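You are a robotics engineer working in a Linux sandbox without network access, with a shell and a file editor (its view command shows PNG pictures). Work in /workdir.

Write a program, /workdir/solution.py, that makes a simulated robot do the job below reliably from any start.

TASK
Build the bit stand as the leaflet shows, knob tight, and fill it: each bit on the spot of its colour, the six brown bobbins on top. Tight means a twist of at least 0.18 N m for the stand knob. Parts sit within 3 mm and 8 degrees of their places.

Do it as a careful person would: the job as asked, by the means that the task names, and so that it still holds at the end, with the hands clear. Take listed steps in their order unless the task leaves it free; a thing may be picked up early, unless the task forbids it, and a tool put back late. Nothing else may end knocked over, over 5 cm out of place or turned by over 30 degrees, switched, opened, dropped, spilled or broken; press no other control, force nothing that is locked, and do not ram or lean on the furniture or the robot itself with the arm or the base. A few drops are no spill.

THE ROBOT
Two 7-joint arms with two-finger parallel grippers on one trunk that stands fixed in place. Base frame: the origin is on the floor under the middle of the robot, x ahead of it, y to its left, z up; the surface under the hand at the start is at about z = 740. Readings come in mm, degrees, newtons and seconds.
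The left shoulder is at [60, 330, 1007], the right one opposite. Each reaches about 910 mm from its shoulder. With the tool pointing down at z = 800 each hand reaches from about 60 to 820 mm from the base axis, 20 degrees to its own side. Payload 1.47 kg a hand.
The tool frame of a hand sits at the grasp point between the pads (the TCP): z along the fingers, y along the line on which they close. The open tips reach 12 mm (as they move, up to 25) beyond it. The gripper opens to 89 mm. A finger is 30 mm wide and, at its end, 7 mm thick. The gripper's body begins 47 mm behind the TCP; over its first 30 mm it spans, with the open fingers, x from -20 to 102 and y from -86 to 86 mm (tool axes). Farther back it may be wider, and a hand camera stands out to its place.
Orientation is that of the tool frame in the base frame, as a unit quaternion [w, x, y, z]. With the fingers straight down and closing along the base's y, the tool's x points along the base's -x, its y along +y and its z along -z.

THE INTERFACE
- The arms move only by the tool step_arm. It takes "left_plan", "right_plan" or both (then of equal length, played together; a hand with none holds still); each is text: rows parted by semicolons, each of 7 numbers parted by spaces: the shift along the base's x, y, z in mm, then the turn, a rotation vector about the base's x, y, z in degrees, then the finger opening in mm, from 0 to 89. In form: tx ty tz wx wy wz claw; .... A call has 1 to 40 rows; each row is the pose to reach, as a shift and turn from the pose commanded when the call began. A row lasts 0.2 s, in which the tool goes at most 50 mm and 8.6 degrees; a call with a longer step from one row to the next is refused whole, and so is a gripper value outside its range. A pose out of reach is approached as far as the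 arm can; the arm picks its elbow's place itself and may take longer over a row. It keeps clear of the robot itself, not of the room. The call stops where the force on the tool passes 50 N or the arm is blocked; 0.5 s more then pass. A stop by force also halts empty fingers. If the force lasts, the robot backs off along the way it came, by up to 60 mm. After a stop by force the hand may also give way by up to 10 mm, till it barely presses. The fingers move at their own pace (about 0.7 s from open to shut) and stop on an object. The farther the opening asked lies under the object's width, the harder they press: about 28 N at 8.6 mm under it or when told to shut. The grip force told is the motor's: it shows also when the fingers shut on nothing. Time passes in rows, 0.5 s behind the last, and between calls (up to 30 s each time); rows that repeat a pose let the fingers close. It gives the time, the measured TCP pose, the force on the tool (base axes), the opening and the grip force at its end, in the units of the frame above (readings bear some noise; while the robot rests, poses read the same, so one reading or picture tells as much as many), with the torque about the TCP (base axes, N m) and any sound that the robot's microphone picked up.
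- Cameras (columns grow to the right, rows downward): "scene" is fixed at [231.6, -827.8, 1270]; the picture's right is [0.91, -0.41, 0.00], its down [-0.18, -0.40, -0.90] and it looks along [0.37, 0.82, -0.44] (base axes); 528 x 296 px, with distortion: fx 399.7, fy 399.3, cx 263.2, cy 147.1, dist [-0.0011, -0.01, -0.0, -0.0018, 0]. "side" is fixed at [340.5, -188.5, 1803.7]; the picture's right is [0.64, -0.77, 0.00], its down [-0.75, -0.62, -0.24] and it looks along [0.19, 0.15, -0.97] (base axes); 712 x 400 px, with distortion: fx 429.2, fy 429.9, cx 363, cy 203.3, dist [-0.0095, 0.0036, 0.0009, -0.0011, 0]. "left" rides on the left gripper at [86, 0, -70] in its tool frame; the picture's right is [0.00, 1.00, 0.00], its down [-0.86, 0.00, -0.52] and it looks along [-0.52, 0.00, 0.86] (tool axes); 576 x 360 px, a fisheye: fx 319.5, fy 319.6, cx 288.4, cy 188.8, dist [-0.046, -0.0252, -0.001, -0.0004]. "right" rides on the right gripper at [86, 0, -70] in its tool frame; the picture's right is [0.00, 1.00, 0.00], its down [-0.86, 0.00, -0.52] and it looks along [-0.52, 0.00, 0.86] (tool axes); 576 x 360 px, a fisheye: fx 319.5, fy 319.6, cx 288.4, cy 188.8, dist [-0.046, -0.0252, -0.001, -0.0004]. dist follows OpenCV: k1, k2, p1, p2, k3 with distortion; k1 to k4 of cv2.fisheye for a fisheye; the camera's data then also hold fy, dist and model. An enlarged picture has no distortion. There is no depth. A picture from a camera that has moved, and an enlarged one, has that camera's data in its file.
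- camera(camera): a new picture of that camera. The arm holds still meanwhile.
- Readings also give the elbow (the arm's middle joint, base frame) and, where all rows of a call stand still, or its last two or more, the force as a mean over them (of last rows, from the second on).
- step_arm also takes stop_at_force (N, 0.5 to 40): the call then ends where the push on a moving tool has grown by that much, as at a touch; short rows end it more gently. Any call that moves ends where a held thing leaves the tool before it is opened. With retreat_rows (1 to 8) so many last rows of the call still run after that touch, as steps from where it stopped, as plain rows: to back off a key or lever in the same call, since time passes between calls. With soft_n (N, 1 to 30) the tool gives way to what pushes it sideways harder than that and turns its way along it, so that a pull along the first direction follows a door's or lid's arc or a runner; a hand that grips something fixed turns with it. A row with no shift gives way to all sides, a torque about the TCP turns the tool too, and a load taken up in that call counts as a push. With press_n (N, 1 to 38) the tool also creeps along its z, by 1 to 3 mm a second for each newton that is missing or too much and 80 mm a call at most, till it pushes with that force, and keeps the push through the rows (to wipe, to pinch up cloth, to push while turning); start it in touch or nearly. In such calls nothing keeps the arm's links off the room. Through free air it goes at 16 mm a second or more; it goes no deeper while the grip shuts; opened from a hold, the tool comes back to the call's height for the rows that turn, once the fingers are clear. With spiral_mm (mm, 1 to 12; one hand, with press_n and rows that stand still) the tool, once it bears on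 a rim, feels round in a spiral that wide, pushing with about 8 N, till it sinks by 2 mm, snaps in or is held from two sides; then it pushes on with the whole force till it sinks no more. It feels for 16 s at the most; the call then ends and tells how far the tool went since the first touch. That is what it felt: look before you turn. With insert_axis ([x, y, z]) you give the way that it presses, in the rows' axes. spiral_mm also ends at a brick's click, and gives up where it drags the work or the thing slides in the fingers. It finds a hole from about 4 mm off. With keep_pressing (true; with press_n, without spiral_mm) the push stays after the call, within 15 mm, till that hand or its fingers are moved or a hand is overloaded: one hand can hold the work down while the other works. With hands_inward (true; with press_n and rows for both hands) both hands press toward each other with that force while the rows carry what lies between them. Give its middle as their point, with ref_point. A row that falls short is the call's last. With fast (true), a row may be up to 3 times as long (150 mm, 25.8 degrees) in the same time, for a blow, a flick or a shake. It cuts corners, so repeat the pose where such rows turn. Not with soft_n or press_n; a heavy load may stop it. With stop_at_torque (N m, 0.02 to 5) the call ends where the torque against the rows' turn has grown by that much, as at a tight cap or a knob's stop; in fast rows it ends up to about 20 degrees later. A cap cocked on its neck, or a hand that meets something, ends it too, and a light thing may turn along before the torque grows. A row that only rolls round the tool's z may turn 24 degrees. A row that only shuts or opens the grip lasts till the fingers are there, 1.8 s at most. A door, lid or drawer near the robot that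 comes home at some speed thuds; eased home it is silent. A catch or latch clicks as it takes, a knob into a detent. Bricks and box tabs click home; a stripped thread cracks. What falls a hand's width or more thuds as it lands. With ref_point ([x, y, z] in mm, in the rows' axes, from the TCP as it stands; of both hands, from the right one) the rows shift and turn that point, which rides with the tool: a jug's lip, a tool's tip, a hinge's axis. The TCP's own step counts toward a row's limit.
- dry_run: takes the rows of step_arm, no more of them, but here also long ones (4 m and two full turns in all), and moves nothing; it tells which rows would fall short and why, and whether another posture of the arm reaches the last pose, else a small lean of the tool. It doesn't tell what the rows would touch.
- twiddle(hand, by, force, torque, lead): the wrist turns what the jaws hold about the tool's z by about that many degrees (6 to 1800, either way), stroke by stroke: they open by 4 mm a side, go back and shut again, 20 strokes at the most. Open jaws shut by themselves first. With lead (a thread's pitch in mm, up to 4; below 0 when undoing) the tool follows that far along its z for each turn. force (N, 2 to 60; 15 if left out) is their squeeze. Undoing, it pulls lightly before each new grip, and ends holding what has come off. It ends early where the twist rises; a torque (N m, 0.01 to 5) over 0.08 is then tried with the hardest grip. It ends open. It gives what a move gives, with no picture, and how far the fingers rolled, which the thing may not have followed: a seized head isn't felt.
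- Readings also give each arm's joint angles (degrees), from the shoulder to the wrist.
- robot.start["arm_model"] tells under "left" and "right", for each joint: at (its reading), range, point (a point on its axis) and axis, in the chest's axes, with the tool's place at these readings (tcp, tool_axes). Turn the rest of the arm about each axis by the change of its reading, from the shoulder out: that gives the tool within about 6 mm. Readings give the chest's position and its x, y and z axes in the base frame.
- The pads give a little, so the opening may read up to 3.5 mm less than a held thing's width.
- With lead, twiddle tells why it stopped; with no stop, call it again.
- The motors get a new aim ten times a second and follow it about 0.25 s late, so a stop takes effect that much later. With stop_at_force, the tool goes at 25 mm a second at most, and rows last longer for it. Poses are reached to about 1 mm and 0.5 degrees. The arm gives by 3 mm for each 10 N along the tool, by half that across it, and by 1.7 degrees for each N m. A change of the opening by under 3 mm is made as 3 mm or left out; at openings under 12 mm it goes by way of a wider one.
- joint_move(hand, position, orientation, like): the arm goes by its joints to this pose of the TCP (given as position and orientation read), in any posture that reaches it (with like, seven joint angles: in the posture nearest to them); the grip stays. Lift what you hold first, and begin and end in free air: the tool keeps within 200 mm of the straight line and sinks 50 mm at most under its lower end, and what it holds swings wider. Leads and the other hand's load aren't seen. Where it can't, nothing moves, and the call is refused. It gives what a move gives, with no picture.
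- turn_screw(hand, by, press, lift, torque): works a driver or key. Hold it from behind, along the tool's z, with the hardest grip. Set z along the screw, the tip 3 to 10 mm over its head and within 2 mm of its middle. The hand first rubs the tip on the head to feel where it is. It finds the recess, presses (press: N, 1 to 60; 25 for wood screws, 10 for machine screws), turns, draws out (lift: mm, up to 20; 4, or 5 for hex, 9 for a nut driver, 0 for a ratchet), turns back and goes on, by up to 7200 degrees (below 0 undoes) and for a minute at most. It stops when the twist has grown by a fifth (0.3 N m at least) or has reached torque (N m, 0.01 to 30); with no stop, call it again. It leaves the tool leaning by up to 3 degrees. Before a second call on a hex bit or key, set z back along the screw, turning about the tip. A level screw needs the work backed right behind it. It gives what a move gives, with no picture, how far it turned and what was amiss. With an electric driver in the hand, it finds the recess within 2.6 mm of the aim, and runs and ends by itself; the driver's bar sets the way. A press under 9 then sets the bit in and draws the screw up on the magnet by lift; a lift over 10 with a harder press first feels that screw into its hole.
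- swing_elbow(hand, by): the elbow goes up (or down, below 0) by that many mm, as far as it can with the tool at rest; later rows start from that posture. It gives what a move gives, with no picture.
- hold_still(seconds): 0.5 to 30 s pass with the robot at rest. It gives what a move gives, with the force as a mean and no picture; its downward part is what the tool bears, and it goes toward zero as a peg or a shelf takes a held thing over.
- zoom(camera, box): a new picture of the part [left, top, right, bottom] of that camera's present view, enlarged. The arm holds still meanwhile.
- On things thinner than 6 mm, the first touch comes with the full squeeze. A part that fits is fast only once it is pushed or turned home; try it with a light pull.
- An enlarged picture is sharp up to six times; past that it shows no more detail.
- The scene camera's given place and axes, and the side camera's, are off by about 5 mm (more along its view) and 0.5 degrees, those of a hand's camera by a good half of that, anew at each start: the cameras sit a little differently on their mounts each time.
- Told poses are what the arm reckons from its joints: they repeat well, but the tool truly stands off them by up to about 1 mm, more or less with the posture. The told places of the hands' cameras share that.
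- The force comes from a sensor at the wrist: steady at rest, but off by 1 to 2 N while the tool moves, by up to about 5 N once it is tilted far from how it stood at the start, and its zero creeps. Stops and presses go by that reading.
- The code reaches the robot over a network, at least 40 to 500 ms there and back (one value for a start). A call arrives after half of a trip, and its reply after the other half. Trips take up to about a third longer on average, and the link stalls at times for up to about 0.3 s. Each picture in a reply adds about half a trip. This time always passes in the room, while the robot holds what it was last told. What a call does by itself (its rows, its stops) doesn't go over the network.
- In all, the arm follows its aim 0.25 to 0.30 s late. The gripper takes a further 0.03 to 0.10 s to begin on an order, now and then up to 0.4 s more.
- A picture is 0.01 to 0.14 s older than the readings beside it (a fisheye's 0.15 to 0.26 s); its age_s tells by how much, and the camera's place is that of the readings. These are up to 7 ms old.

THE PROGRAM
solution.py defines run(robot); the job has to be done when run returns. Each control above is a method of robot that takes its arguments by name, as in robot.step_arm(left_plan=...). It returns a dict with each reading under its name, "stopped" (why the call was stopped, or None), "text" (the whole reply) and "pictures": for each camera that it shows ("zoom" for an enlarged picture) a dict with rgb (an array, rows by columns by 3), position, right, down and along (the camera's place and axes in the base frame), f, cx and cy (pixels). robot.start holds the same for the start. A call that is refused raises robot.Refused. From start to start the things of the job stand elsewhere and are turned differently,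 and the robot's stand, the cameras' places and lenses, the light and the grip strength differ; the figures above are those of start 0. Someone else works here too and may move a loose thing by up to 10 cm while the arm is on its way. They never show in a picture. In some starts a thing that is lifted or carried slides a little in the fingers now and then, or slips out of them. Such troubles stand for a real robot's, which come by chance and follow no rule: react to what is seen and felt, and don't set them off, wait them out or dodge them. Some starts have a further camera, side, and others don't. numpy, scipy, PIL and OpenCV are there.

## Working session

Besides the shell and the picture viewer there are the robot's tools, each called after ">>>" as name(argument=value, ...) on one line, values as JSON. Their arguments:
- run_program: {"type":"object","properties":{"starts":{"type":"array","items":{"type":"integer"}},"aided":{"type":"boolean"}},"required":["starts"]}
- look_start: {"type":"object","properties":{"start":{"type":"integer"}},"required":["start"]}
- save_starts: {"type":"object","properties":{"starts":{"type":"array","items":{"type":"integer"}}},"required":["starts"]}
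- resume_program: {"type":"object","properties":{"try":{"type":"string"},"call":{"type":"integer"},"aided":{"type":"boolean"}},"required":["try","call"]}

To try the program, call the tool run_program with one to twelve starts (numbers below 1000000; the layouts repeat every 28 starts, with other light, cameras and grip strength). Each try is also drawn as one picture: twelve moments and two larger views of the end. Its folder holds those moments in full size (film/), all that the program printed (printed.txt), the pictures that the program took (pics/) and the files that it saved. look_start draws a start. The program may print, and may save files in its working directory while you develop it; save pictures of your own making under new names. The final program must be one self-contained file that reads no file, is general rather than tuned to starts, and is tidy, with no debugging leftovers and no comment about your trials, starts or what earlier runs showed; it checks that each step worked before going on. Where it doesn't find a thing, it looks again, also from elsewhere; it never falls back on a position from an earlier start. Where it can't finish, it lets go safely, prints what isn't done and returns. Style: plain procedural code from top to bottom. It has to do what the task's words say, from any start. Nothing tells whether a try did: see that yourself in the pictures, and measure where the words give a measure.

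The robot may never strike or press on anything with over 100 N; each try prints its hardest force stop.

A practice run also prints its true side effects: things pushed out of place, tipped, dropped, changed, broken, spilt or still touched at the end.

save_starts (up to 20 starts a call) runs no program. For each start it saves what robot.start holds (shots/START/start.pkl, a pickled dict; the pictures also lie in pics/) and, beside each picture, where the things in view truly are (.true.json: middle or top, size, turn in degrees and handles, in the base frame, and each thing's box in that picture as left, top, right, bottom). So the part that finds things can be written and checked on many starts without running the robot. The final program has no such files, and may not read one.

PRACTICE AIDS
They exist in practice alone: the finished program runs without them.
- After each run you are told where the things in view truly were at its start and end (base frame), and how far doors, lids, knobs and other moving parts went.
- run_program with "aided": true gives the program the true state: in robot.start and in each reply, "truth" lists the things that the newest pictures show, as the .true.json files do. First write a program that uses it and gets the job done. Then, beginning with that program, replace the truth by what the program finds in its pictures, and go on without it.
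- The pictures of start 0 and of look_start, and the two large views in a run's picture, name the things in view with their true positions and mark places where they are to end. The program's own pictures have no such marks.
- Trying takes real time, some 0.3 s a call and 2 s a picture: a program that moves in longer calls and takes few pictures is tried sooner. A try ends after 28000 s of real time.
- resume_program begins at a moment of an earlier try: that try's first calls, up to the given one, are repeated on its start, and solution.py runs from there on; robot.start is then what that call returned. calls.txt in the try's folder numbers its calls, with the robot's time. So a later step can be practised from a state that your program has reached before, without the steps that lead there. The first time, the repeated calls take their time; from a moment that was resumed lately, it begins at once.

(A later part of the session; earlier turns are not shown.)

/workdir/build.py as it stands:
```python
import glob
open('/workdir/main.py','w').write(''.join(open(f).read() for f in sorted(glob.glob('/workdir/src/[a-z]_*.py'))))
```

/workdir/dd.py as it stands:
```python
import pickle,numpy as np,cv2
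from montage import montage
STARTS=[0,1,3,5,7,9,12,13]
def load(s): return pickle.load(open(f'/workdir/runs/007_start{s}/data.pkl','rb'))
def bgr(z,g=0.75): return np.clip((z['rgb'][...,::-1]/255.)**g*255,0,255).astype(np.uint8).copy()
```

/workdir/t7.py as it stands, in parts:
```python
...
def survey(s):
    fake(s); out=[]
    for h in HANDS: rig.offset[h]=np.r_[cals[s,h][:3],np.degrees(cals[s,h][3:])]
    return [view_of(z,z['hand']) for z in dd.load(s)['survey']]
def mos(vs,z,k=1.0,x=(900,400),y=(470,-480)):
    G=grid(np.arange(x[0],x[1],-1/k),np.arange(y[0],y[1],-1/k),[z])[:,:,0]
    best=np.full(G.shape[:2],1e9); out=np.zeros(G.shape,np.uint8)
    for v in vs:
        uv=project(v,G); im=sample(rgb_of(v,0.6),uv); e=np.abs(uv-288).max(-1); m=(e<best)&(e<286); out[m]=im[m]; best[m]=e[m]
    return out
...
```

```bash
cd /workdir; cat src/c_eye.py src/d_models.py
```

```text
# ---------------------------------------------------------------- hand cameras

CAMERA_AT = np.array([86.3, 0.0, -69.8])
CAMERA_AXES = frame([-0.517, 0, 0.856], [0, 1, 0])


def camera_pose(eye, target, outward):
    """The tool pose that puts the camera at eye, looking at target, with the fingers on the side opposite to outward."""
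    along = unit(target - eye)
    R = frame(along, np.cross(along, outward)) @ CAMERA_AXES.T
    return eye - R @ CAMERA_AT, R


def look(hand, target, span, wait=0.6):
    """An enlarged picture that shows about span mm around the target."""
    if wait:
        command("hold_still", seconds=wait)
    p, R = pose(hand)
    lens = rig.lens[hand]
    x, y, z = ray = (R.T @ (target - p) - CAMERA_AT - rig.offset[hand][:3]) @ CAMERA_AXES
    angle = np.arctan2(np.hypot(x, y), z)
    radius = lens["f"] * angle * (1 + lens["dist"][0] * angle ** 2 + lens["dist"][1] * angle ** 4)
    half = int(np.clip(lens["f"] * np.arctan(span / 2 / length(ray)), 40, 170))
    height, width = lens["rgb"].shape[:2]
    middle = np.clip([lens["cx"], lens["cy"]] + radius * unit([x, y]), half, [width - half, height - half])
    u, v = (int(c) for c in middle)
    picture = command("zoom", camera=hand, box=[u - half, v - half, u + half, v + half])["pictures"]["zoom"]
    return view_of(picture, hand)


def view_of(picture, hand):
    axes = np.array([picture["right"], picture["down"], picture["along"]], float)
    tool = axes.T @ CAMERA_AXES.T
    smooth = cv2.GaussianBlur(picture["rgb"].astype(np.float32), (0, 0), 0.9)
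    view = Record(image=np.log(smooth + 12), eye=np.array(picture["position"], float), axes=axes, f=picture["f"],
                  centre=np.array([picture["cx"], picture["cy"]]), hand=hand, tool=tool)
    view.tcp = view.eye - tool @ CAMERA_AT
    return shifted(view, rig.offset[hand])


def shifted(view, offset):
    """The view from a camera that sits off its told place by this shift and turn in the tool's axes."""
    return Record(**{**vars(view), "eye": view.eye + view.tool @ offset[:3], "axes": view.axes @ turn(view.tool @ offset[3:]).T})


def project(view, points):
    c = (points - view.eye) @ view.axes.T
    return c[..., :2] / np.maximum(c[..., 2:], 1) * view.f + view.centre


def inside(view, pixels, margin=3):
    return ((pixels > margin) & (pixels < np.array(view.image.shape[1::-1]) - 1 - margin)).all(-1)


def sample(image, pixels):
    pixels = pixels.astype(np.float32)
    return cv2.remap(image, pixels[..., 0], pixels[..., 1], cv2.INTER_LINEAR, borderMode=cv2.BORDER_REPLICATE)


# ---------------------------------------------------------------- fitting a shape's outline to pictures
# A shape is a list of convex parts (points, rank). A part of rank above 0 hides the outlines of parts of no higher rank.

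def hull(view, points):
    pixels = project(view, points)
    order = cv2.convexHull(pixels.astype(np.float32), returnPoints=False)[:, 0]
    order = np.append(order, order[0])
    sides = np.diff(pixels[order], axis=0)
    return Record(points=points[order], pixels=pixels[order], sides=length(sides) + 1e-9, normals=unit(sides[:, ::-1] * [1, -1]),
                  low=pixels.min(0), high=pixels.max(0))


def covers(part, pixels):
    return (pixels @ part.normals.T - np.sum(part.pixels[:-1] * part.normals, 1)).max(1) < 1.5


def outline(view, shape, p, R, screens=()):
    """Points along the visible outline of a shape, and its normals in the picture. Screens are bodies in front of it."""
    parts = [(hull(view, points @ R.T + p), rank) for points, rank in shape]
    blocks = parts + [(hull(view, points), np.inf) for points in screens]
    found_points, found_normals = [], []
    for part, rank in parts:
        ends = np.cumsum(part.sides)
        along = np.arange(1, ends[-1], max(2.5, ends[-1] / 300))
        k = np.searchsorted(ends, along)
        share = ((ends[k] - along) / part.sides[k])[:, None]
        points = part.points[k] * share + part.points[k + 1] * (1 - share)
        pixels = project(view, points)
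        keep = inside(view, pixels)
        for block, block_rank in blocks:
            if block is not part and block_rank >= max(rank, 1) and (block.low < part.high).all() and (block.high > part.low).all():
                keep &= ~covers(block, pixels)
        found_points.append(points[keep])
        found_normals.append(part.normals[k][keep])
    return np.vstack(found_points), np.vstack(found_normals)


def edge_profiles(view, points, normals, reach):
    """How clear (0 to 1) an edge along the outline is, at every half pixel across it."""
    steps = np.arange(-reach - 1, reach + 1.01, 0.5)
    line = project(view, points)[:, None] + steps[None, :, None] * normals[:, None]
    tangents = (normals[:, ::-1] * [1, -1])[:, None]
    before, here, after = (sample(view.image, line + k * tangents) for k in (-1.5, 0, 1.5))
    mean = (before + here + after) / 3
    strength = np.maximum(length(mean[:, 4:] - mean[:, :-4]) / 2 - 0.7 * length(after - before)[:, 2:-2] / 3, 0)
    return strength / (strength + 0.04)


def outline_motion(view, points, normals, pivot):
    """The pixels that outline points move along their normals for each mm of shift and degree of turn."""
    c = (points - view.eye) @ view.axes.T
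    gain = np.c_[normals, -np.sum(normals * c[:, :2], 1) / c[:, 2]] * (view.f / c[:, 2:]) @ view.axes
    return np.c_[gain, np.radians(np.cross(points - pivot, gain))]


def profile_at(profiles, offsets):
    rows, width = profiles.shape
    columns = np.clip(np.rint(offsets * 2 + (width - 1) / 2).astype(np.int32), 0, width - 1)
    return profiles.ravel()[columns + np.arange(rows) * width]


def nearest_edges(profiles, offsets):
    rows, width = np.arange(len(profiles)), profiles.shape[1]
    steps = (np.arange(width) - (width - 1) / 2) / 2
    k = np.clip((profiles * np.exp(-0.5 * ((steps - offsets[:, None]) / 1.5) ** 2)).argmax(1), 2, width - 3)
    for _ in range(2):
        left, here, right = profiles[rows, k - 1], profiles[rows, k], profiles[rows, k + 1]
        k = np.clip(k + (right > here) - (left > np.maximum(here, right)), 2, width - 3)
    left, here, right = profiles[rows, k - 2], profiles[rows, k], profiles[rows, k + 2]
    return steps[k] + np.clip(0.5 * (left - right) / np.minimum(left - 2 * here + right, -1e-4), -0.5, 0.5), here


def freedom(shifts=(0, 0, 0), turns=(0, 0, 0), axes=np.eye(3)):
    """The ways in which a fit may change a pose, each by its likely amount, along and about the given axes."""
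    return np.array([np.r_[axes[:, i] * s, 0, 0, 0] for i, s in enumerate(shifts) if s]
                    + [np.r_[0, 0, 0, axes[:, i] * a] for i, a in enumerate(turns) if a])


def fit(views, shape, p, R, ways, screens=(), scales=(1, 0.3, 0.1)):
    """The pose near (p, R) in which the shape's outline lies best on edges in all views, and how well it does (0 to 1)."""
    chance = np.random.default_rng(0)
    total, score = np.zeros(len(ways)), 0.0
    for scale in scales:
        traces = [(view, *outline(view, shape, p, R, screens)) for view in views]
        motion = np.vstack([outline_motion(*trace, p) for trace in traces]) @ ways.T
        if len(motion) < 20:
            return p, R, 0.0
        reach = int(np.clip(2.5 * scale * length(motion).max() + 3, 5, 80))
        profiles = np.vstack([edge_profiles(*trace, reach) for trace in traces if len(trace[1])])
        some = slice(None, None, max(1, len(motion) // 250))
        change, spread = np.zeros(len(ways)), np.eye(len(ways)) * scale ** 2
        blur = scale * np.sqrt(np.mean(length(motion) ** 2))
        while blur > 0.7:
            blurred = cv2.GaussianBlur(profiles[some], (0, 0), sigmaX=max(0.6 * blur, 1), sigmaY=0.01)
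            trials = np.vstack([change, chance.multivariate_normal(change, spread, 500)])
            merit = profile_at(blurred, trials @ motion[some].T).mean(1) - 0.003 * length(trials + total) ** 2
            best = trials[np.argsort(-merit)[:25]]
            change, spread, blur = best[:5].mean(0), 0.6 * np.cov(best.T) + 0.25 * spread, 0.62 * blur
        for _ in range(3):
            edges, clarity = nearest_edges(profiles, motion @ change)
            weight = clarity ** 2 / (1 + ((edges - motion @ change) / 0.7) ** 2)
            change = np.linalg.solve(motion.T @ (weight[:, None] * motion) + np.eye(len(ways)), motion.T @ (weight * edges) - total)
        total += change
        p, R = p + change @ ways[:, :3], turn(change @ ways[:, 3:]) @ R
        score = float(profile_at(profiles, motion @ change).mean())
    return p, R, score


# ---------------------------------------------------------------- shapes of the parts and of the hand
# Every part is a turned body. Its frame sits on its axis at its waist, with z upward as assembled.

SHANK = 1.45  # radius
HEADS = {  # (height above the shank's tip, radius)
    "grey": [(32, 11), (39, 11), (41, 3)],
    "green": [(30, 5.4), (42, 9.7)],
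    "blue": [(36.1 + 7.9 * np.sin(a), 7.9 * np.cos(a)) for a in np.radians(np.arange(-75, 91, 15))],
    "orange": [(28, 6.5), (38, 6.5), (41.5, 5.9), (44.5, 4.5), (48, 1.3)],
    "pink": [(30, 8), (42.7, 8)],
    "purple": [(32, 9.5), (34, 11), (39, 11), (41, 9.5)],
    "red": [(31, 10.1), (42, 10.1)],
    "yellow": [(33, 11.1), (41, 11.1)],
    "black": [(27.1, 6), (42.3, 6), (47.1, 2.8)],
    "white": [(28, 7), (36, 7), (48, 1.4)],
    "brown": [(29.1, 6.5), (42, 6.5)],
}
LOWER_BITS = ("grey", "green", "blue", "orange", "pink", "purple", "red", "yellow", "black", "white")  # the leaflet's order
SPOTS = ("white", "black", "yellow", "red", "purple", "pink", "orange", "blue", "green", "grey")  # anticlockwise from above
SOCKET_HEIGHT, ROD_HEIGHT, BASE_THICKNESS, MAT_THICKNESS, RACK_THICKNESS = 12.3, 98.5, 21.3, 9.0, 4.0
BASE_SOCKETS = ring(66, 0, count=10)
TIER_SOCKETS = ring(34.3, 11, count=6)
SEATS = {"spacer": 0.0, "tier": 30.0, "knob": 87.7}  # heights above the base's top

SHANK_PROFILE = [(0, 0.65), (0.4, 1.15), (1.2, SHANK)]
PROFILES = {colour: [SHANK_PROFILE + [(head[0][0], SHANK)], head] for colour, head in HEADS.items()}
PROFILES["spacer"] = [[(0, 14.5), (0.5, 15), (29.5, 15), (30, 14.5)]]
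PROFILES["tier"] = [[(0, 45), (11, 45)], [(11, 10.9), (57.7, 10.9)]]
PROFILES["knob"] = [[(0, 11.2), (18.3, 11.2)], [(18.3, 15.1), (28, 15.1), (33.5, 9)]]
WAIST = {"grey": 35.5, "green": 40.5, "blue": 36.1, "orange": 34, "pink": 36.3, "purple": 36.5, "red": 36.5, "yellow": 37,
         "black": 34.7, "white": 32.5, "brown": 35.5, "spacer": 15, "tier": 46, "knob": 23}  # height at which a part is gripped
PROFILES = {kind: [np.array(profile) - [WAIST[kind], 0] for profile in profiles] for kind, profiles in PROFILES.items()}
TINTS = {"grey": (-0.18, 0.25), "green": (-0.6, -0.12), "blue": (-0.51, 0.62), "orange": (0.36, -0.37), "pink": (0.26, 0.33),
         "purple": (0.17, 0.76), "red": (0.7, 0.1), "yellow": (0.01, -0.79), "black": (-0.17, 0.26), "white": (-0.15, 0.19),
         "brown": (0.22, -0.09), "spacer": (0.08, 0.1), "knob": (0.08, 0.1)}  # log red and blue over green, against the base's wood


def socket_shape(foot):
    top = foot[2] + SOCKET_HEIGHT
    return [(solid([(foot[2], 4.9), (top - 0.5, 4.9), (top, 4.4)], foot, 20), 2), (ring(3.05, top, foot, 20), 3)]


def sockets_shape(feet):
    return [part for foot in feet for part in socket_shape(foot)]


def slab(size, z):
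    return grid([-size[0] / 2, size[0] / 2], [-size[1] / 2, size[1] / 2], [z]).reshape(-1, 3)


SHAPES = {kind: [(solid(profile), rank + 1) for rank, profile in enumerate(profiles)] for kind, profiles in PROFILES.items()}
SHAPES["tier"] += sockets_shape(TIER_SOCKETS - WAIST["tier"] * UP)
BASE_SHAPE = [(ring(14.4, 0, foot), 0) for foot in BASE_SOCKETS] + sockets_shape(BASE_SOCKETS)
ROD_SHAPE = [(solid([(0, 4), (ROD_HEIGHT - 1, 4), (ROD_HEIGHT, 3)]), 3)]
MAT_SIZE, LEAFLET_SIZE, LEAFLET_LEAN = (310, 761), (297, 420), 20
RACKS = [((88, 204), grid([-26.8, 26.8], np.arange(-2, 3) * 42.3, [0]).reshape(-1, 3)),  # size, posts
         ((82, 115), grid([-24.7, 24.7], np.arange(-1, 2) * 42.4, [0]).reshape(-1, 3))]


def finger_drop(width):
    """How much less far the fingers reach at this opening than when nearly shut."""
    return 54.9 - np.sqrt(55 ** 2 - (width / 2 - 9) ** 2)


def finger_shape(width):
    shape = []
    for half, inner, outer, back, front, corner in ((15, 0, 2, -13.5, 23.5, 3), (16, 2, 7, -15.5, 25, 4)):
        arc = corner * heading(np.arange(0, 91, 22.5))[:, :2]
        quarter = arc + [half - corner, (front - back) / 2 - corner]
        rim = np.vstack([quarter * signs for signs in ((1, 1), (1, -1), (-1, 1), (-1, -1))])
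        rim[:, 1] += (front + back) / 2 - finger_drop(width)
        for side in (-1, 1):
            faces = [np.insert(rim, 1, side * (width / 2 + y), 1) for y in (inner, outer)]
            shape.append((np.vstack(faces), 2 if inner == 0 else 1))
    return shape
```

```bash
cd /workdir; cat src/e_scene.py; cat t9.py t7.py; cat dev.py off.py
```

```text
# ---------------------------------------------------------------- finding the mat, the racks, the leaflet and the base

CELL = 1.5  # of the map of the table
MAP = grid(310 + CELL * np.arange(400), -600 + CELL * np.arange(800), [0])[:, :, 0]
OVERHEAD = Record(eye=1e4 * UP, axes=np.diag([1.0, -1, -1]), f=1e4, centre=np.array([500, 500]), image=np.empty((1000, 1000, 0)))


def chroma(colour):
    return colour[..., [0, 2]] - colour[..., [1]]


def tint(view, colour):
    return chroma(colour) - rig.wood[view.hand]


def colours_at(views, points):
    """The tints seen at these points, from all views that show them."""
    return np.vstack([tint(view, sample(view.image, project(view, points[None])))[0, inside(view, project(view, points))]
                      for view in views])


def edge_field(image, blur):
    """Per pixel, the direction across the edge there as a complex number of twice its angle, of size 0 to 1."""
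    slope = (cv2.Sobel(image, -1, 1, 0) + 1j * cv2.Sobel(image, -1, 0, 1)) / 8
    field = np.sum(slope ** 2, -1) / (np.sum(np.abs(slope) ** 2, -1) + 0.025 ** 2)
    return cv2.GaussianBlur(np.dstack([field.real, field.imag]).astype(np.float32), (0, 0), blur)


def table_map(views, z, measure):
    """The mean over the views of a measure of their pictures, laid flat on the map at this height."""
    total, count = 0, 1e-6
    for view in views:
        pixels = project(view, MAP + z * UP)
        shown = inside(view, pixels, 8)[..., None]
        total, count = total + shown * measure(view, sample(cv2.blur(view.image, (3, 3)), pixels)), count + shown
    return total / count


def match_flat(views, shape, z, angles, allowed=True):
    """The place and turn at which the shape, seen from above at this height, lies best on edges."""
    field = np.fft.fft2(table_map(views, z, lambda view, image: edge_field(image, 1.2)) @ [1, 1j])
    points, normals = outline(OVERHEAD, shape, np.zeros(3), np.eye(3))
    across = normals @ [1j, -1]
    best = (-1, None, None)
    for angle in angles:
        cells = np.rint(points @ spin(angle).T / CELL).astype(int)
        pattern = np.zeros(field.shape, np.complex64)
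        np.add.at(pattern, (cells[:, 0], cells[:, 1]), (across * np.exp(-1j * np.radians(angle))) ** 2 / len(points))
        score = np.fft.ifft2(field * np.fft.fft2(pattern).conj()).real * allowed
        if score.max() > best[0]:
            best = (score.max(), MAP[np.unravel_index(score.argmax(), score.shape)] + z * UP, spin(angle))
    return best[1:]


def showing(views, points):
    return [view for view in views if inside(view, project(view, np.atleast_2d(points))).any()]


def find_base(views, z):
    p, R = match_flat(views, BASE_SHAPE[:10], z, range(0, 36, 2))
    views = showing(views, p + BASE_SOCKETS)
    p, R, score = fit(views, BASE_SHAPE, p, R, freedom((2, 2, 3), (0, 0, 1.5)))
    seen = [colours_at(views, p + R @ foot + ring(11, 0)) for foot in BASE_SOCKETS]
    if score < 0.35 or min(map(len, seen)) == 0:
        raise Setback("the base is not in sight")
    seen = np.array([np.median(tints, 0) for tints in seen])
    first = np.argmin([length(np.roll(seen, -k, 0) - [TINTS[colour] for colour in SPOTS]).sum() for k in range(10)])
    world.base = Record(p=p, R=R @ spin(36 * first))


def find_slab(views, size, posts, z, angles):
    shape = [(slab(size, 0), 0)]
    p, R = match_flat(views, shape, z, angles)
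    p, R, _ = fit(views, shape + sockets_shape(posts), p, R, freedom((1.5, 1.5, 0), (0, 0, angles[1] - angles[0])))
    return Record(p=p, R=R, size=size, posts=posts)


def find_leaflet(views):
    """The leaflet's foot is where the table beyond the mat turns paper white."""
    paper = table_map(views, world.table, lambda view, image: 1.0 * (tint(view, image) @ [-1, 1] > 0.17)[..., None])[..., 0] > 0.5
    beyond = (MAP - world.mat.p) @ world.mat.R[:, 0] > MAT_SIZE[0] / 2 + 4
    patch = cv2.morphologyEx((paper & beyond).astype(np.uint8), cv2.MORPH_OPEN, np.ones((5, 5)))
    _, labels, sizes, _ = cv2.connectedComponentsWithStats(patch)
    world.leaflet = None
    if len(sizes) > 1:
        patch = labels == 1 + np.argmax(sizes[1:, cv2.CC_STAT_AREA])
        columns = np.flatnonzero(patch.any(0))
        foot = MAP[patch.argmax(0)[columns], columns]
        foot = foot[foot[:, 0] < np.median(foot[:, 0]) + 15]
        along = np.median((foot[len(foot) // 2:] - foot[:(len(foot) + 1) // 2]), 0)
        p, R = at_height(np.median(foot, 0), world.table), spin(azimuth(along) - 90) @ turn([0, LEAFLET_LEAN - 90, 0])
        p, R, _ = fit(views, [(slab(LEAFLET_SIZE, 0) + [LEAFLET_SIZE[0] / 2, 0, 0], 0)], p, R, freedom((2, 6, 0), (0, 0, 0.5)))
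        world.leaflet = Record(p=p, R=R)


def find_furnishings(views):
    mat_top = world.base.p[2] - BASE_THICKNESS
    world.table = mat_top - MAT_THICKNESS
    world.mat = find_slab(views, MAT_SIZE, np.empty((0, 3)), mat_top, np.arange(-10, 10.1, 0.5))
    near = azimuth(world.mat.R[:, 0]) + np.arange(-12, 12.1, 1.5)
    world.racks = [find_slab(views, size, posts, mat_top + RACK_THICKNESS, near) for size, posts in RACKS]
    find_leaflet(views)


def ground(points):
    """The height of the table, mat, rack or base under each point."""
    height = np.full(np.shape(points)[:-1], world.table)
    for top in [world.mat] + world.racks:
        height = np.where((np.abs((points - top.p) @ top.R[:, :2]) < np.array(top.size) / 2).all(-1), top.p[2], height)
    return np.where(length(flat(points - world.base.p)) < 90, world.base.p[2], height)


def behind_leaflet(points):
    if world.leaflet is None:
        return np.zeros(np.shape(points)[:-1], bool)
    local = (flat(points) - flat(world.leaflet.p)) @ world.leaflet.R
    return (local[..., 0] > 5) & (np.abs(local[..., 1]) < LEAFLET_SIZE[1] / 2 + 40)


# ---------------------------------------------------------------- finding the loose parts

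AXES = np.vstack([UP * np.cos(np.radians(tilt)) + ring(np.sin(np.radians(tilt)), 0, count=count) for tilt, count in
                  ((0, 1), (12, 12), (30, 24), (50, 60), (68, 90), (80, 90), (90, 90), (102, 90), (118, 90), (135, 60), (155, 24), (180, 1))])


def depth_below(kind, axis):
    """How far the part reaches below its waist when its axis points this way."""
    z, radius = np.vstack(PROFILES[kind]).T
    rise = np.asarray(axis)[..., 2:]
    return np.max(radius * np.sqrt(np.maximum(1 - rise ** 2, 0)) - z * rise, -1)


def girth(kind):
    return 2 * PROFILES[kind][-1][:, 1].max()


def along_ray(view, pixel, z):
    ray = np.append((pixel - view.centre) / view.f, 1) @ view.axes
    return view.eye + np.multiply.outer((z - view.eye[2]) / ray[2], ray)


def blobs(view):
    """Pixels at which the picture has the colour and size of a part, with the kinds that it could be."""
    scale = length(along_ray(view, view.centre, world.table + 15) - view.eye) / view.f
    small = cv2.resize(view.image, None, fx=scale, fy=scale, interpolation=cv2.INTER_AREA)
    tints, light = tint(view, small), small.mean(2)
    standout = cv2.GaussianBlur(light, (0, 0), 2.5) - cv2.GaussianBlur(light, (0, 0), 7)
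    for kind, wanted in TINTS.items():
        likeness = np.exp(-0.5 * (length(tints - wanted) / (0.08 + 0.1 * length(np.subtract(wanted, TINTS["grey"])))) ** 2)
        if kind in ("grey", "white", "black"):
            likeness = likeness * {"grey": 25 * np.abs(standout), "white": 6 * standout, "black": -3 * standout}[kind]
        elif kind in SEATS:
            likeness = likeness * (light < np.percentile(light, 60))
        likeness = cv2.GaussianBlur(likeness, (0, 0), 6 if kind in SEATS else 2.5)
        rows, columns = np.nonzero((likeness == cv2.dilate(likeness, np.ones((11, 11)))) & (likeness > 0.4))
        for pixel in (np.c_[columns, rows] + 0.5) / scale - 0.5:
            yield kind, pixel


def best_axis(view, field, kind, pixel):
    """Tries all the ways in which a part at this pixel could rest; gives the one whose silhouette lies best on edges."""
    floor = ground(along_ray(view, pixel, world.table + 15))
    waists = along_ray(view, pixel, floor + depth_below(kind, AXES))
    axes = frame(AXES, view.eye - waists)
    points, tangents = [], []
    for profile in PROFILES[kind]:
        heights = np.linspace(profile[0, 0] + 1, profile[-1, 0] - 1, 8)
        for side in (-1, 1):
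            flank = [np.c_[0 * heights, side * np.interp(heights + k, *profile.T), heights + k] for k in (0, 0.1)]
            points, tangents = points + [flank[0]], tangents + [flank[1] - flank[0]]
    for z, radius in PROFILES[kind][-1][[0, -1]]:
        rim = ring(radius, z, count=int(radius) + 2)
        points, tangents = points + [rim], tangents + [np.cross(UP, unit(flat(rim))) * 0.1]
    places = waists[:, None] + np.vstack(points) @ axes.transpose(0, 2, 1)
    pixels = project(view, places)
    way = unit(project(view, places + np.vstack(tangents) @ axes.transpose(0, 2, 1)) - pixels) @ [1, 1j]
    score = -np.mean(((sample(field, pixels) @ [1, 1j]) * way.conj() ** 2).real * inside(view, pixels), 1)
    return score.max(), waists[score.argmax()], AXES[score.argmax()]


def refit(views, part, shift, tilt, screens=()):
    """The part's pose from these views, near the given one; it is least sure along the first view's line of sight."""
    sight = frame(part.p - views[0].eye)
    ways = np.vstack([freedom(shift, axes=sight), freedom(turns=(tilt, tilt, tilt * (part.kind == "tier")), axes=part.R)])
    p, R, score = fit(views, SHAPES[part.kind], part.p, part.R, ways, screens)
    return Record(kind=part.kind, p=p, R=R, score=score)


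def detect(views):
    """All bits, spacers and knobs that these views show."""
    guesses = []
    for view in views:
        field = edge_field(view.image, 0.8 * view.f / (view.eye[2] - world.table))
        for kind, pixel in blobs(view):
            if inside(view, pixel, 12) and not behind_leaflet(along_ray(view, pixel, world.table)):
                score, p, axis = best_axis(view, field, kind, pixel)
                guesses.append((Record(kind=kind, p=p, R=frame(axis), score=score), view))
    found = []
    for guess, view in sorted(guesses, key=lambda entry: -entry[0].score):
        if guess.score < 0.15:
            break
        if not any(length(part.p - guess.p) < 8 and part.score > 0.6 for part in found):
            seeing = [view] + [v for v in showing(views, guess.p) if v is not view and v.hand == view.hand]
            found.append(refit(seeing, guess, (1.5, 1.5, 4 * (len(seeing) > 1)), 6))
    parts = []
    for part in sorted(found, key=lambda part: -part.score):
        if part.score > 0.3 and all(length(part.p - kept.p) > 0.4 * (girth(part.kind) + girth(kept.kind)) for kept in parts):
            parts.append(part)
    return parts
from t7 import *
import dev,sys
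def setup(s):
    vs=survey(s); t=time.time(); find_base(vs,770); t1=time.time(); find_furnishings(vs)
    T=dd.load(s)['truth']; b=[t for t in T if 'base' in t['name']][0]
    print(s,'base',world.base.p-b['centre'],azimuth(world.base.R[:,0])-b['yaw']-90,'mat',world.mat.p,[r.p[:2]-world.mat.p[:2] for r in world.racks],'leaf',world.leaflet.p,'%.1f'%azimuth(world.leaflet.R[:,1]),'%.1f %.1f s'%(t1-t,time.time()-t1))
    return vs,T
if __name__=='__main__':
  for s in [int(a) for a in sys.argv[1:]] or dd.STARTS:
    vs,T=setup(s); t=time.time(); P=detect(vs); print('  %.1f s'%(time.time()-t)); used=set(); o='  '
    for t in T:
        if t['name'] in dev.NAME: k=dev.NAME[t['name']]; tip,R=dev.true_pose(t); g=tip+R[:,2]*WAIST[k]
        elif 'spacer' in t['name']: k='spacer'; g=np.array(t['centre']); R=dev.true_pose(t)[1]
        else: continue
        m=[(length(p.p-g),i) for i,p in enumerate(P) if p.kind==k and length(flat(p.p-g))<12]
        if m: d,i=min(m); used.add(i); o+=f'{k} {P[i].score:.2f}/{d:.0f}/{np.degrees(length(P[i].R[:,2]-R[:,2])):.0f} '
        else: o+=f'MISS {k} {g.round()} '
    print(o); print('   extra',[(p.kind,round(p.score,2),p.p.round().astype(int).tolist(),round(float(p.R[2,2]),1)) for i,p in enumerate(P) if i not in used and p.score>0.4],len(P))
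from off import *
import dd
cals=pickle.load(open('tmp/cals.pkl','rb'))
def survey(s):
    fake(s); out=[]
    for h in HANDS: rig.offset[h]=np.r_[cals[s,h][:3],np.degrees(cals[s,h][3:])]
    return [view_of(z,z['hand']) for z in dd.load(s)['survey']]
def mos(vs,z,k=1.0,x=(900,400),y=(470,-480)):
    G=grid(np.arange(x[0],x[1],-1/k),np.arange(y[0],y[1],-1/k),[z])[:,:,0]
    best=np.full(G.shape[:2],1e9); out=np.zeros(G.shape,np.uint8)
    for v in vs:
        uv=project(v,G); im=sample(rgb_of(v,0.6),uv); e=np.abs(uv-288).max(-1); m=(e<best)&(e<286); out[m]=im[m]; best[m]=e[m]
    return out
if __name__=='__main__':
    montage([mos(survey(s),749,0.85) for s in (1,5,7,9,12,13)],2,'tmp/m.png')
"dev harness: logs calls, keeps views"
import sys,os,time,pickle,traceback
import numpy as np,cv2
import main as M
from off import draw,rgb_of
np.set_printoptions(precision=2,suppress=True,linewidth=220)
class Proxy:
    def __init__(s,r): s._r=r; s.start=r.start; s.Refused=r.Refused; s.n=0; s.verbose=True
    def __getattr__(s,name):
        f=getattr(s._r,name)
        def g(**k):
            t=time.time(); s.n+=1
            try: r=f(**k)
            except s.Refused as e:
                print(f'   #{s.n} {name} REFUSED {e}'); raise
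            h=k.get('hand') or k.get('camera') or ('left' if 'left_plan' in k else 'right' if 'right_plan' in k else None)
            if name not in('zoom','hold_still','camera','dry_run') and s.verbose:
                o={a:b for a,b in k.items() if a not in('hand','left_plan','right_plan','orientation','like','position')}
                n=k[h+'_plan'].count(';')+1 if name=='step_arm' else ''
                print(f"   #{s.n} {name} {h[0]}{n} {o or ''} t{r['t']:.0f} p{np.array(r[h+'_position'])} w{r[h+'_grip_width']} g{r[h+'_gripper_force']} F{np.array(r[h+'_ft_force'])} J{np.array(r[h+'_joint angles']).round().astype(int)}",('STOP '+str(r['stopped'])) if r['stopped'] else '', '|'.join(l for l in r['text'].split('\n') if not l.startswith(('left_','right_','t:','chest')))[:400])
            return r
        return g
def begin(robot):
    tag=os.path.basename(os.getcwd())
    sys.stdout=open('log.txt','w',buffering=1)
    return Proxy(robot)
def keep(name,im):
    os.makedirs('dbg',exist_ok=True); keep.n=getattr(keep,'n',0)+1
    cv2.imwrite(f'dbg/{keep.n:03d}_{name}.jpg',im,[cv2.IMWRITE_JPEG_QUALITY,90])
NAME={'barrel stone':'pink','bullet stone':'orange','ball stone':'blue','cup stone':'green','saucer stone':'grey','felt cone':'white','rubber point':'black','bristle wheel':'yellow','flap wheel':'red','buffing wheel':'purple','sanding bobbin':'brown'}
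def true_pose(t):
    a=np.radians(t['yaw']-90); tl=np.radians(t['tilt']); z=np.array([np.cos(a)*np.sin(tl),np.sin(a)*np.sin(tl),np.cos(tl)])
    return np.array(t['centre'])-z*t['size'][2]/2,M.frame(z)
def truths(s):
    import glob,json
    seen={}
    for f in glob.glob(f'/workdir/shots/{s}/**/*.true.json',recursive=True):
        d=json.load(open(f))
        for t in (d if isinstance(d,list) else d['things']): seen[t['name'],tuple(t['centre'])]=t
    return list(seen.values())
def start_no(): return int(os.path.basename(os.getcwd()).split('start')[1].split('_')[0])
"offline helpers"
import pickle,numpy as np,cv2,time
import main as M
from main import *
from montage import montage
np.set_printoptions(precision=2,suppress=True,linewidth=200)
def fake(s=0):
    st=pickle.load(open(f'/workdir/shots/{s}/start.pkl','rb')); connect(Record(start=st,Refused=KeyError)); return st
def rgb_of(view,g=0.7): return np.clip((np.clip(np.exp(view.image)-12,0,255)[...,::-1]/255.)**g*255,0,255).astype(np.uint8).copy()
def draw(view,shape,p,R,im=None,col=(0,255,0),screens=()):
    if im is None: im=rgb_of(view)
    X,N=outline(view,shape,p,R,screens)
    for u,v in project(view,X): cv2.circle(im,(int(round(u)),int(round(v))),0,col,-1)
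    return im
```

```bash
cd /workdir; cat exp1.py; cat t6.py; cat dd.py montage.py
```

```text
import sys; sys.path.insert(0,'/workdir')
from dev import *
from main import *
GRIP={'grey':36,'green':39.5,'blue':36.2,'orange':33.5,'pink':36,'purple':36.2,'red':36.3,'yellow':37,'black':34.5,'white':32,'brown':35.3}
def travel(h,p,R):
    p0,R0=pose(h)
    if p0[2]<CRUISE-10: glide(h,at_height(p0,CRUISE))
    joint_move(h,at_height(p,max(p[2],CRUISE)),R)
    if p[2]<CRUISE-1: glide(h,p,R)
def fingercal(h):
    out=[]
    for w in (60,24):
        set_claw(h,w); p,R=pose(h); v=look(h,p+R@[0,0,8],w+45); out.append((v,opening(h)))
    v,w=out[-1]
    p1,R1,sc=fit([v],finger_shape(w),v.tcp,v.tool,freedom((4,4,4),axes=v.tool))
    p1,R1,sc=fit([v],finger_shape(w),p1,R1,freedom((1,1,1),(.4,.4,.4),axes=v.tool))
    off=np.r_[R1.T@(v.eye-p1)-CAMERA_AT,v.tool.T@turn_between(R1,v.tool)]
    print('cal',h,off,sc); return off,out
def stereo(h,c,tip,Rb,ways=(4,4)):
    mid=tip+Rb[:,2]*25; out=unit(flat(mid-shoulder(h))); vs=[]
    for k in (-1,1):
        travel(h,*camera_pose(at_height(mid,1080)+k*70*np.cross(UP,out)-out*30,mid,out)); vs.append(look(h,mid,95))
    p,R,sc=fit(vs,bit_shape(c),tip,Rb,np.vstack([freedom((ways[0],ways[0],1.5)),freedom(turns=(ways[1],ways[1],0),axes=Rb)]))
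    print('stereo',c,p,R[:,2],'%.2f'%sc,'moved',p-tip); keep('stereo',np.hstack([draw(v,bit_shape(c),p,R) for v in vs]))
    return p,R,vs
def inhand(h,c,tipt,Rt,tag):
    p,R=pose(h); v=look(h,p+R@(tipt+Rt[:,2]*18),75)
    p1,R1,sc=fit([v],bit_shape(c),v.tcp+v.tool@(tipt+Rt[:,2]*35)-v.tool@Rt[:,2]*35,v.tool@Rt,np.vstack([freedom((1,1,1),axes=v.tool),freedom(turns=(3,3,0),axes=v.tool@Rt)]))
    t2,R2=v.tool.T@(p1-v.tcp),v.tool.T@R1
    print(tag,c,'tip',t2,'axis',R2[:,2],'%.2f'%sc,'change',t2-tipt,'%.1f deg'%np.degrees(length(R2[:,2]-Rt[:,2])),'w',opening(h))
    return t2,R2,v,draw(v,bit_shape(c),p1,R1)
def run(robot):
    robot=begin(robot); connect(robot); s=start_no(); T=truths(s); data={}
    b=[t for t in T if 'base' in t['name']][0]; bp=at_height(b['centre'],770); bR=spin(b['yaw']+90)
    joint_move('right',*camera_pose(np.array([420,-520,1120.]),np.array([420,-520,750.]),[1,0,0]))
    h='left'
    joint_move(h,*camera_pose(np.array([400,150,1080.]),np.array([400,150,750.]),[1,0,0]))
    off,data['fing']=fingercal(h)
    out=unit(flat(bp-shoulder(h))); R=frame(out*0.4-UP,UP); vs=[]
    for a in (0,110,-110):
        joint_move(h,bp-R[:,2]*225,R@spin(a)); vs.append(look(h,bp,180))
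    data['roll']=vs; data['base']=(bp,bR); pickle.dump(data,open('cal.pkl','wb'))
    rig.offset[h]=off; vs=[shifted(v,off) for v in vs]
    bp,bR,sc=fit(vs,base_shape(),bp,bR,freedom((2,2,2),(0,0,1))); print('base',bp,azimuth(bR[:,0]),sc)
    bits=[(NAME[t['name']],*true_pose(t)) for t in T if t['name'] in NAME]
    want={0:['pink','blue','grey','white'],2:['green','yellow','purple','orange'],4:['red','black','brown','green'],6:['yellow','orange','red','purple']}[s]
    for c in want:
      try:
        cand=[x for x in bits if x[0]==c and x[1][1]>-60]
        if not cand: continue
        _,tip,Rb=cand[0]; r=max(x[1] for x in HEADS[c]); print('=====',c,tip,Rb[:,2])
        tip,Rb,_=stereo(h,c,tip,Rb,(2,3)); ax=Rb[:,2]; g=tip+ax*GRIP[c]
        if abs(ax[2])>0.3: continue
        opts=[frame(-UP*np.cos(np.radians(a))+k*unit(flat(ax))*np.sin(np.radians(a)),m*ax) for a in (0,20) for k in (1,-1) for m in (1,-1)]
        opts=[(R,g-R@[0,0,23.5-r+1.5+(abs(R[2,2])<0.99)*2]) for R in opts]; R,p=[(R,p) for R,p in opts if postures(h,p,R)[1][0]>15 and postures(h,at_height(p,CRUISE),R)[1][0]>10][0]
        set_claw(h,2*r+8); travel(h,p+UP*40,R); glide(h,p,R,stop_at_force=5); set_claw(h,0)
        tt,Rt=R.T@(tip-p),R.T@Rb; nudge(h,UP*60)
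        tt,Rt,v,im=inhand(h,c,tt,Rt,'first'); keep('first_'+c,im)
        # stage
        az=240; axw=-heading(az); Rs=spin(azimuth(axw)-azimuth(ax))@R; gs=np.array([400,50,TABLE+r+0.5]); ps=gs-Rs@(tt+Rt[:,2]*GRIP[c])
        if postures(h,ps,Rs)[1][0]<8: print('cannot stage',postures(h,ps,Rs)); az=45; axw=-heading(az); Rs=spin(azimuth(axw)-azimuth(ax))@R; ps=gs-Rs@(tt+Rt[:,2]*GRIP[c])
        travel(h,ps+UP*10,Rs); glide(h,ps-UP*4,Rs,stop_at_force=2); p,R=pose(h); tip,Rb=p+R@tt,R@Rt
        set_claw(h,2*r+10); nudge(h,UP*50)
        tip,Rb,vs=stereo(h,c,tip,Rb,(4,8)); ax=Rb[:,2]; g=tip+ax*GRIP[c]; print('head centre over table %.2f r %.1f'%(g[2]-TABLE,r))
        R=frame(-unit(flat(ax))*0.866-UP*0.5,UP); drop=g[2]-TABLE-25.9
        gt=drop*np.array([0.866,0,-0.5])+(11.5+min(r-6,3)*-0.5)*np.array([0.5,0,0.866]); p=g-R@gt; print('grip point',gt)
        set_claw(h,2*r+8); travel(h,p+UP*25,R)
        v=look(h,tip+ax*25,75); tip2,Rb2,sc=fit(vs+[v],bit_shape(c),tip,Rb,np.vstack([freedom((1,1,1)),freedom(turns=(1,1,0),axes=Rb)])); print('hover',tip2-tip,sc); keep('hover_'+c,draw(v,bit_shape(c),tip2,Rb2))
        tip,Rb=tip2,Rb2; p=tip+Rb[:,2]*GRIP[c]-R@gt
        glide(h,p,R,stop_at_force=4); v=look(h,tip+ax*20,75); keep('pre_'+c,draw(v,bit_shape(c),tip,Rb)); tt,Rt=v.tool.T@(tip-v.tcp),v.tool.T@Rb
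        set_claw(h,0); nudge(h,UP*60)
        tt,Rt,v,im=inhand(h,c,tt,Rt,'second'); keep('second_'+c,im)
        k=SPOTS.index(c) if c in SPOTS else 1; foot=bp+bR@BASE_SOCKETS[k]; mouth=foot+UP*12
        Rz=np.array([spin(a)@frame(Rt[:,2],[1,0,0]).T for a in range(0,360,10)]); P=mouth+UP*5-Rz@tt
        sp=np.minimum(postures(h,P,Rz)[1],postures(h,at_height(P,CRUISE),Rz)[1]); away=np.array([-(R[:,2]@unit(foot-bp)) for R in Rz])
        i=np.argmax(np.minimum(sp,20)+10*away); R,p=Rz[i],P[i]; print('lean az',azimuth(R[:,2]),'spare',sp[i],'away',away[i])
        travel(h,p+UP*5,R)
        for it in range(2):
            tt,Rt,v,im=inhand(h,c,tt,Rt,'over')
            scr=[pts@(v.tool@Rt).T+v.tcp+v.tool@tt for pts,_ in bit_shape(c)]
            f2,_,sc=fit([v],[(ring(14.2,0),0)]+socket_shape([0,0,0]),foot,np.eye(3),freedom((1.5,1.5,0.01)),screens=scr); print('socket',f2-foot,sc); foot=f2; mouth=foot+UP*12
            keep('over_'+c,draw(v,socket_shape([0,0,0]),foot,np.eye(3),im,(0,0,255),scr))
            d=mouth+UP*(3 if it==0 else 1.5)-(v.tcp+v.tool@tt); print('shift',d); nudge(h,d)
        p0=pose(h)[0]; nudge(h,-UP*17,stride=2,stop_at_force=3); print('sank',p0-pose(h)[0]-UP*1.5)
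        tt,Rt,v,im=inhand(h,c,tt,Rt,'down'); keep('down_'+c,im); print('tip vs foot',v.tcp+v.tool@tt-foot)
        set_claw(h,2*r+6); v=look(h,foot+UP*22,75); nudge(h,UP*50); v2=look(h,foot+UP*22,75)
        p1,R1,sc=fit([v,v2],bit_shape(c),foot,np.eye(3),freedom((1,1,3),(3,3,0))); print('placed',p1-foot,R1[:,2],sc); keep('placed_'+c,np.hstack([draw(x,bit_shape(c),p1,R1) for x in (v,v2)]))
      except Exception: print(traceback.format_exc())
from t5 import *
import dev
def spacer(x): return [(solid([(0,x[0]-.5),(.5,x[0]),(x[1]-.5,x[0]),(x[1],x[0]-.5)]),1),(ring(x[2],x[1]),2)]
def sock(at,z,x): return [(solid([(z,x[0]),(z+x[1]-.5,x[0]),(z+x[1],x[0]-.5)],at),2),(ring(x[2],z+x[1],at),3)]
def tier(x): return [(solid([(0,x[0]),(x[1],x[0])],count=64),1),(solid([(x[1],x[2]),(x[3],x[2])]),2),(ring(x[4],x[3]),3)]+[q for a in ring(x[5],0,count=6) for q in sock(a,x[1],x[6:9])]
def knob(x): return [(solid([(0,x[0]),(x[1],x[0])]),1),(solid([(x[1],x[2]),(x[3],x[2]),(x[4],x[5])]),2),(ring(x[5],x[4]),3)]
def rod(x): return [(solid([(40,x[0]),(x[1]-x[2],x[0]),(x[1],x[3])]),1),(ring(x[3],x[1]),2)]
def base(x): return [(solid([(-x[1],x[0]),(-x[2],x[0]),(0,x[0]-x[2])],count=64),0),(ring(x[0]-x[2],0,count=64),0)]+[q for a in ring(x[3],0,count=10) for q in [(ring(x[4],0,a),0)]+sock(a,0,x[5:8])]+[(solid([(0,4),(x[8]-1,4),(x[8],3)]),3)]
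ims=[]
for name,make,x0 in (('turned spacer',spacer,[15,30,4.8]),('upper tier',tier,[45,10,11,58,4.6,35,5,12,2.75]),('knob',knob,[10.5,15,15,26,33,8.5]),('base',base,[90,20,2,66,14.2,5.1,12,2.75,100])):
    inst=[]
    for s,d in D.items():
        for n,c,vs in d['parts']:
            if n!=name: continue
            yaw=0; p=at_height(c,769 if n=='base' else 749)
            if n=='upper tier': yaw=[t for t in dev.truths(s) if t['name']==n][0]['yaw']+90
            if n=='knob': p+=[0,-7,0]
            ways=freedom((2,2,1),(0,0,1)) if n!='knob' else freedom((4,4,1))
            p,R,sc=fit(vs,make(x0),p,spin(yaw),ways); inst.append([vs,p,R,ways])
    x,sc=bundle(make,x0,inst); print(name,x,sc,[i[1] for i in inst])
    i=inst[np.argmax(sc)]; ims+=[draw(v,make(x),i[1],i[2]) for v in i[0][1:3]]
montage(ims,4,'tmp/m.png',0.7)
# calibration comparison
P=BASE_SOCKETS
for s,d in D.items():
  for h in HANDS:
    b=d['base']; c=at_height(b['centre'],769); obs=[]
    for v in d['roll',h]:
        p,R,sc=fit([shifted(v,d['off',h])],base_shape(),c,spin(b['yaw']+90),freedom((2,2,2),(.3,.3,.5))); obs.append((v,project(shifted(v,d['off',h]),P@R.T+p)))
    fo=[]
    for v,w in d['fing',h]:
        u=shifted(v,d['off',h]); p,R,sc=fit([u],finger_shape(w),v.tcp,v.tool,freedom((1,1,1),(.3,.3,.3),axes=v.tool))
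        F=grid([-15,15],[-w/2,w/2],[-10,22]).reshape(-1,3); fo.append((v,v.tcp+F@v.tool.T,project(u,F@R.T+p)))
    def res(x,k):
        W=P@spin(x[3]).T+x[:3]
        return np.r_[np.concatenate([(project(shifted(v,x[4:]),W)-uv).ravel() for v,uv in obs]),k*np.concatenate([(project(shifted(v,x[4:]),F)-uv).ravel() for v,F,uv in fo]),x[4:7]/30,x[7:]/3]
    o=''
    for k in (0,0.5):
        r=least_squares(res,np.r_[c,0,d['off',h]],args=(k,)); o+=f"| {r.x[4:]} base {r.x[:3]-c} {np.sqrt((r.fun[:60]**2).mean()):.2f}"
    print(s,h[0],d['off',h],o)
import pickle,numpy as np,cv2
from montage import montage
STARTS=[0,1,3,5,7,9,12,13]
def load(s): return pickle.load(open(f'/workdir/runs/007_start{s}/data.pkl','rb'))
def bgr(z,g=0.75): return np.clip((z['rgb'][...,::-1]/255.)**g*255,0,255).astype(np.uint8).copy()
import sys, cv2, numpy as np
def montage(files, cols, out, scale=1.0, labels=None):
    ims=[cv2.imread(f) if isinstance(f,str) else f for f in files]
    h=max(i.shape[0] for i in ims); w=max(i.shape[1] for i in ims)
    rows=(len(ims)+cols-1)//cols
    M=np.zeros((rows*h,cols*w,3),np.uint8)
    for k,i in enumerate(ims):
        y,x=(k//cols)*h,(k%cols)*w
        M[y:y+i.shape[0],x:x+i.shape[1]]=i
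        if labels: cv2.putText(M,str(labels[k]),(x+4,y+16),cv2.FONT_HERSHEY_SIMPLEX,0.5,(0,255,255),1)
    if scale!=1: M=cv2.resize(M,None,fx=scale,fy=scale,interpolation=cv2.INTER_AREA if scale<1 else cv2.INTER_CUBIC)
    cv2.imwrite(out,M)
if __name__=='__main__':
    montage(sys.argv[4:],int(sys.argv[1]),sys.argv[2],float(sys.argv[3]),[f.split('/')[-1] for f in sys.argv[4:]])
```

View /workdir/start0/pics/000_scene.png

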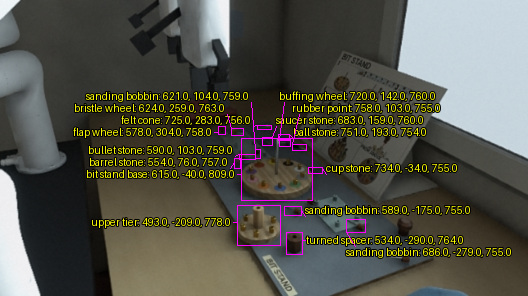

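```bash
cd /workdir; python build.py; cat > t10.py <<'E'
from t7 import *
import sys
s=int(sys.argv[1])
cv2.imwrite('tmp/m.png',mos(survey(s),752,1.6,x=(880,420),y=(450,-480)))
E
python t10.py 1
```

```text
(no output)
```

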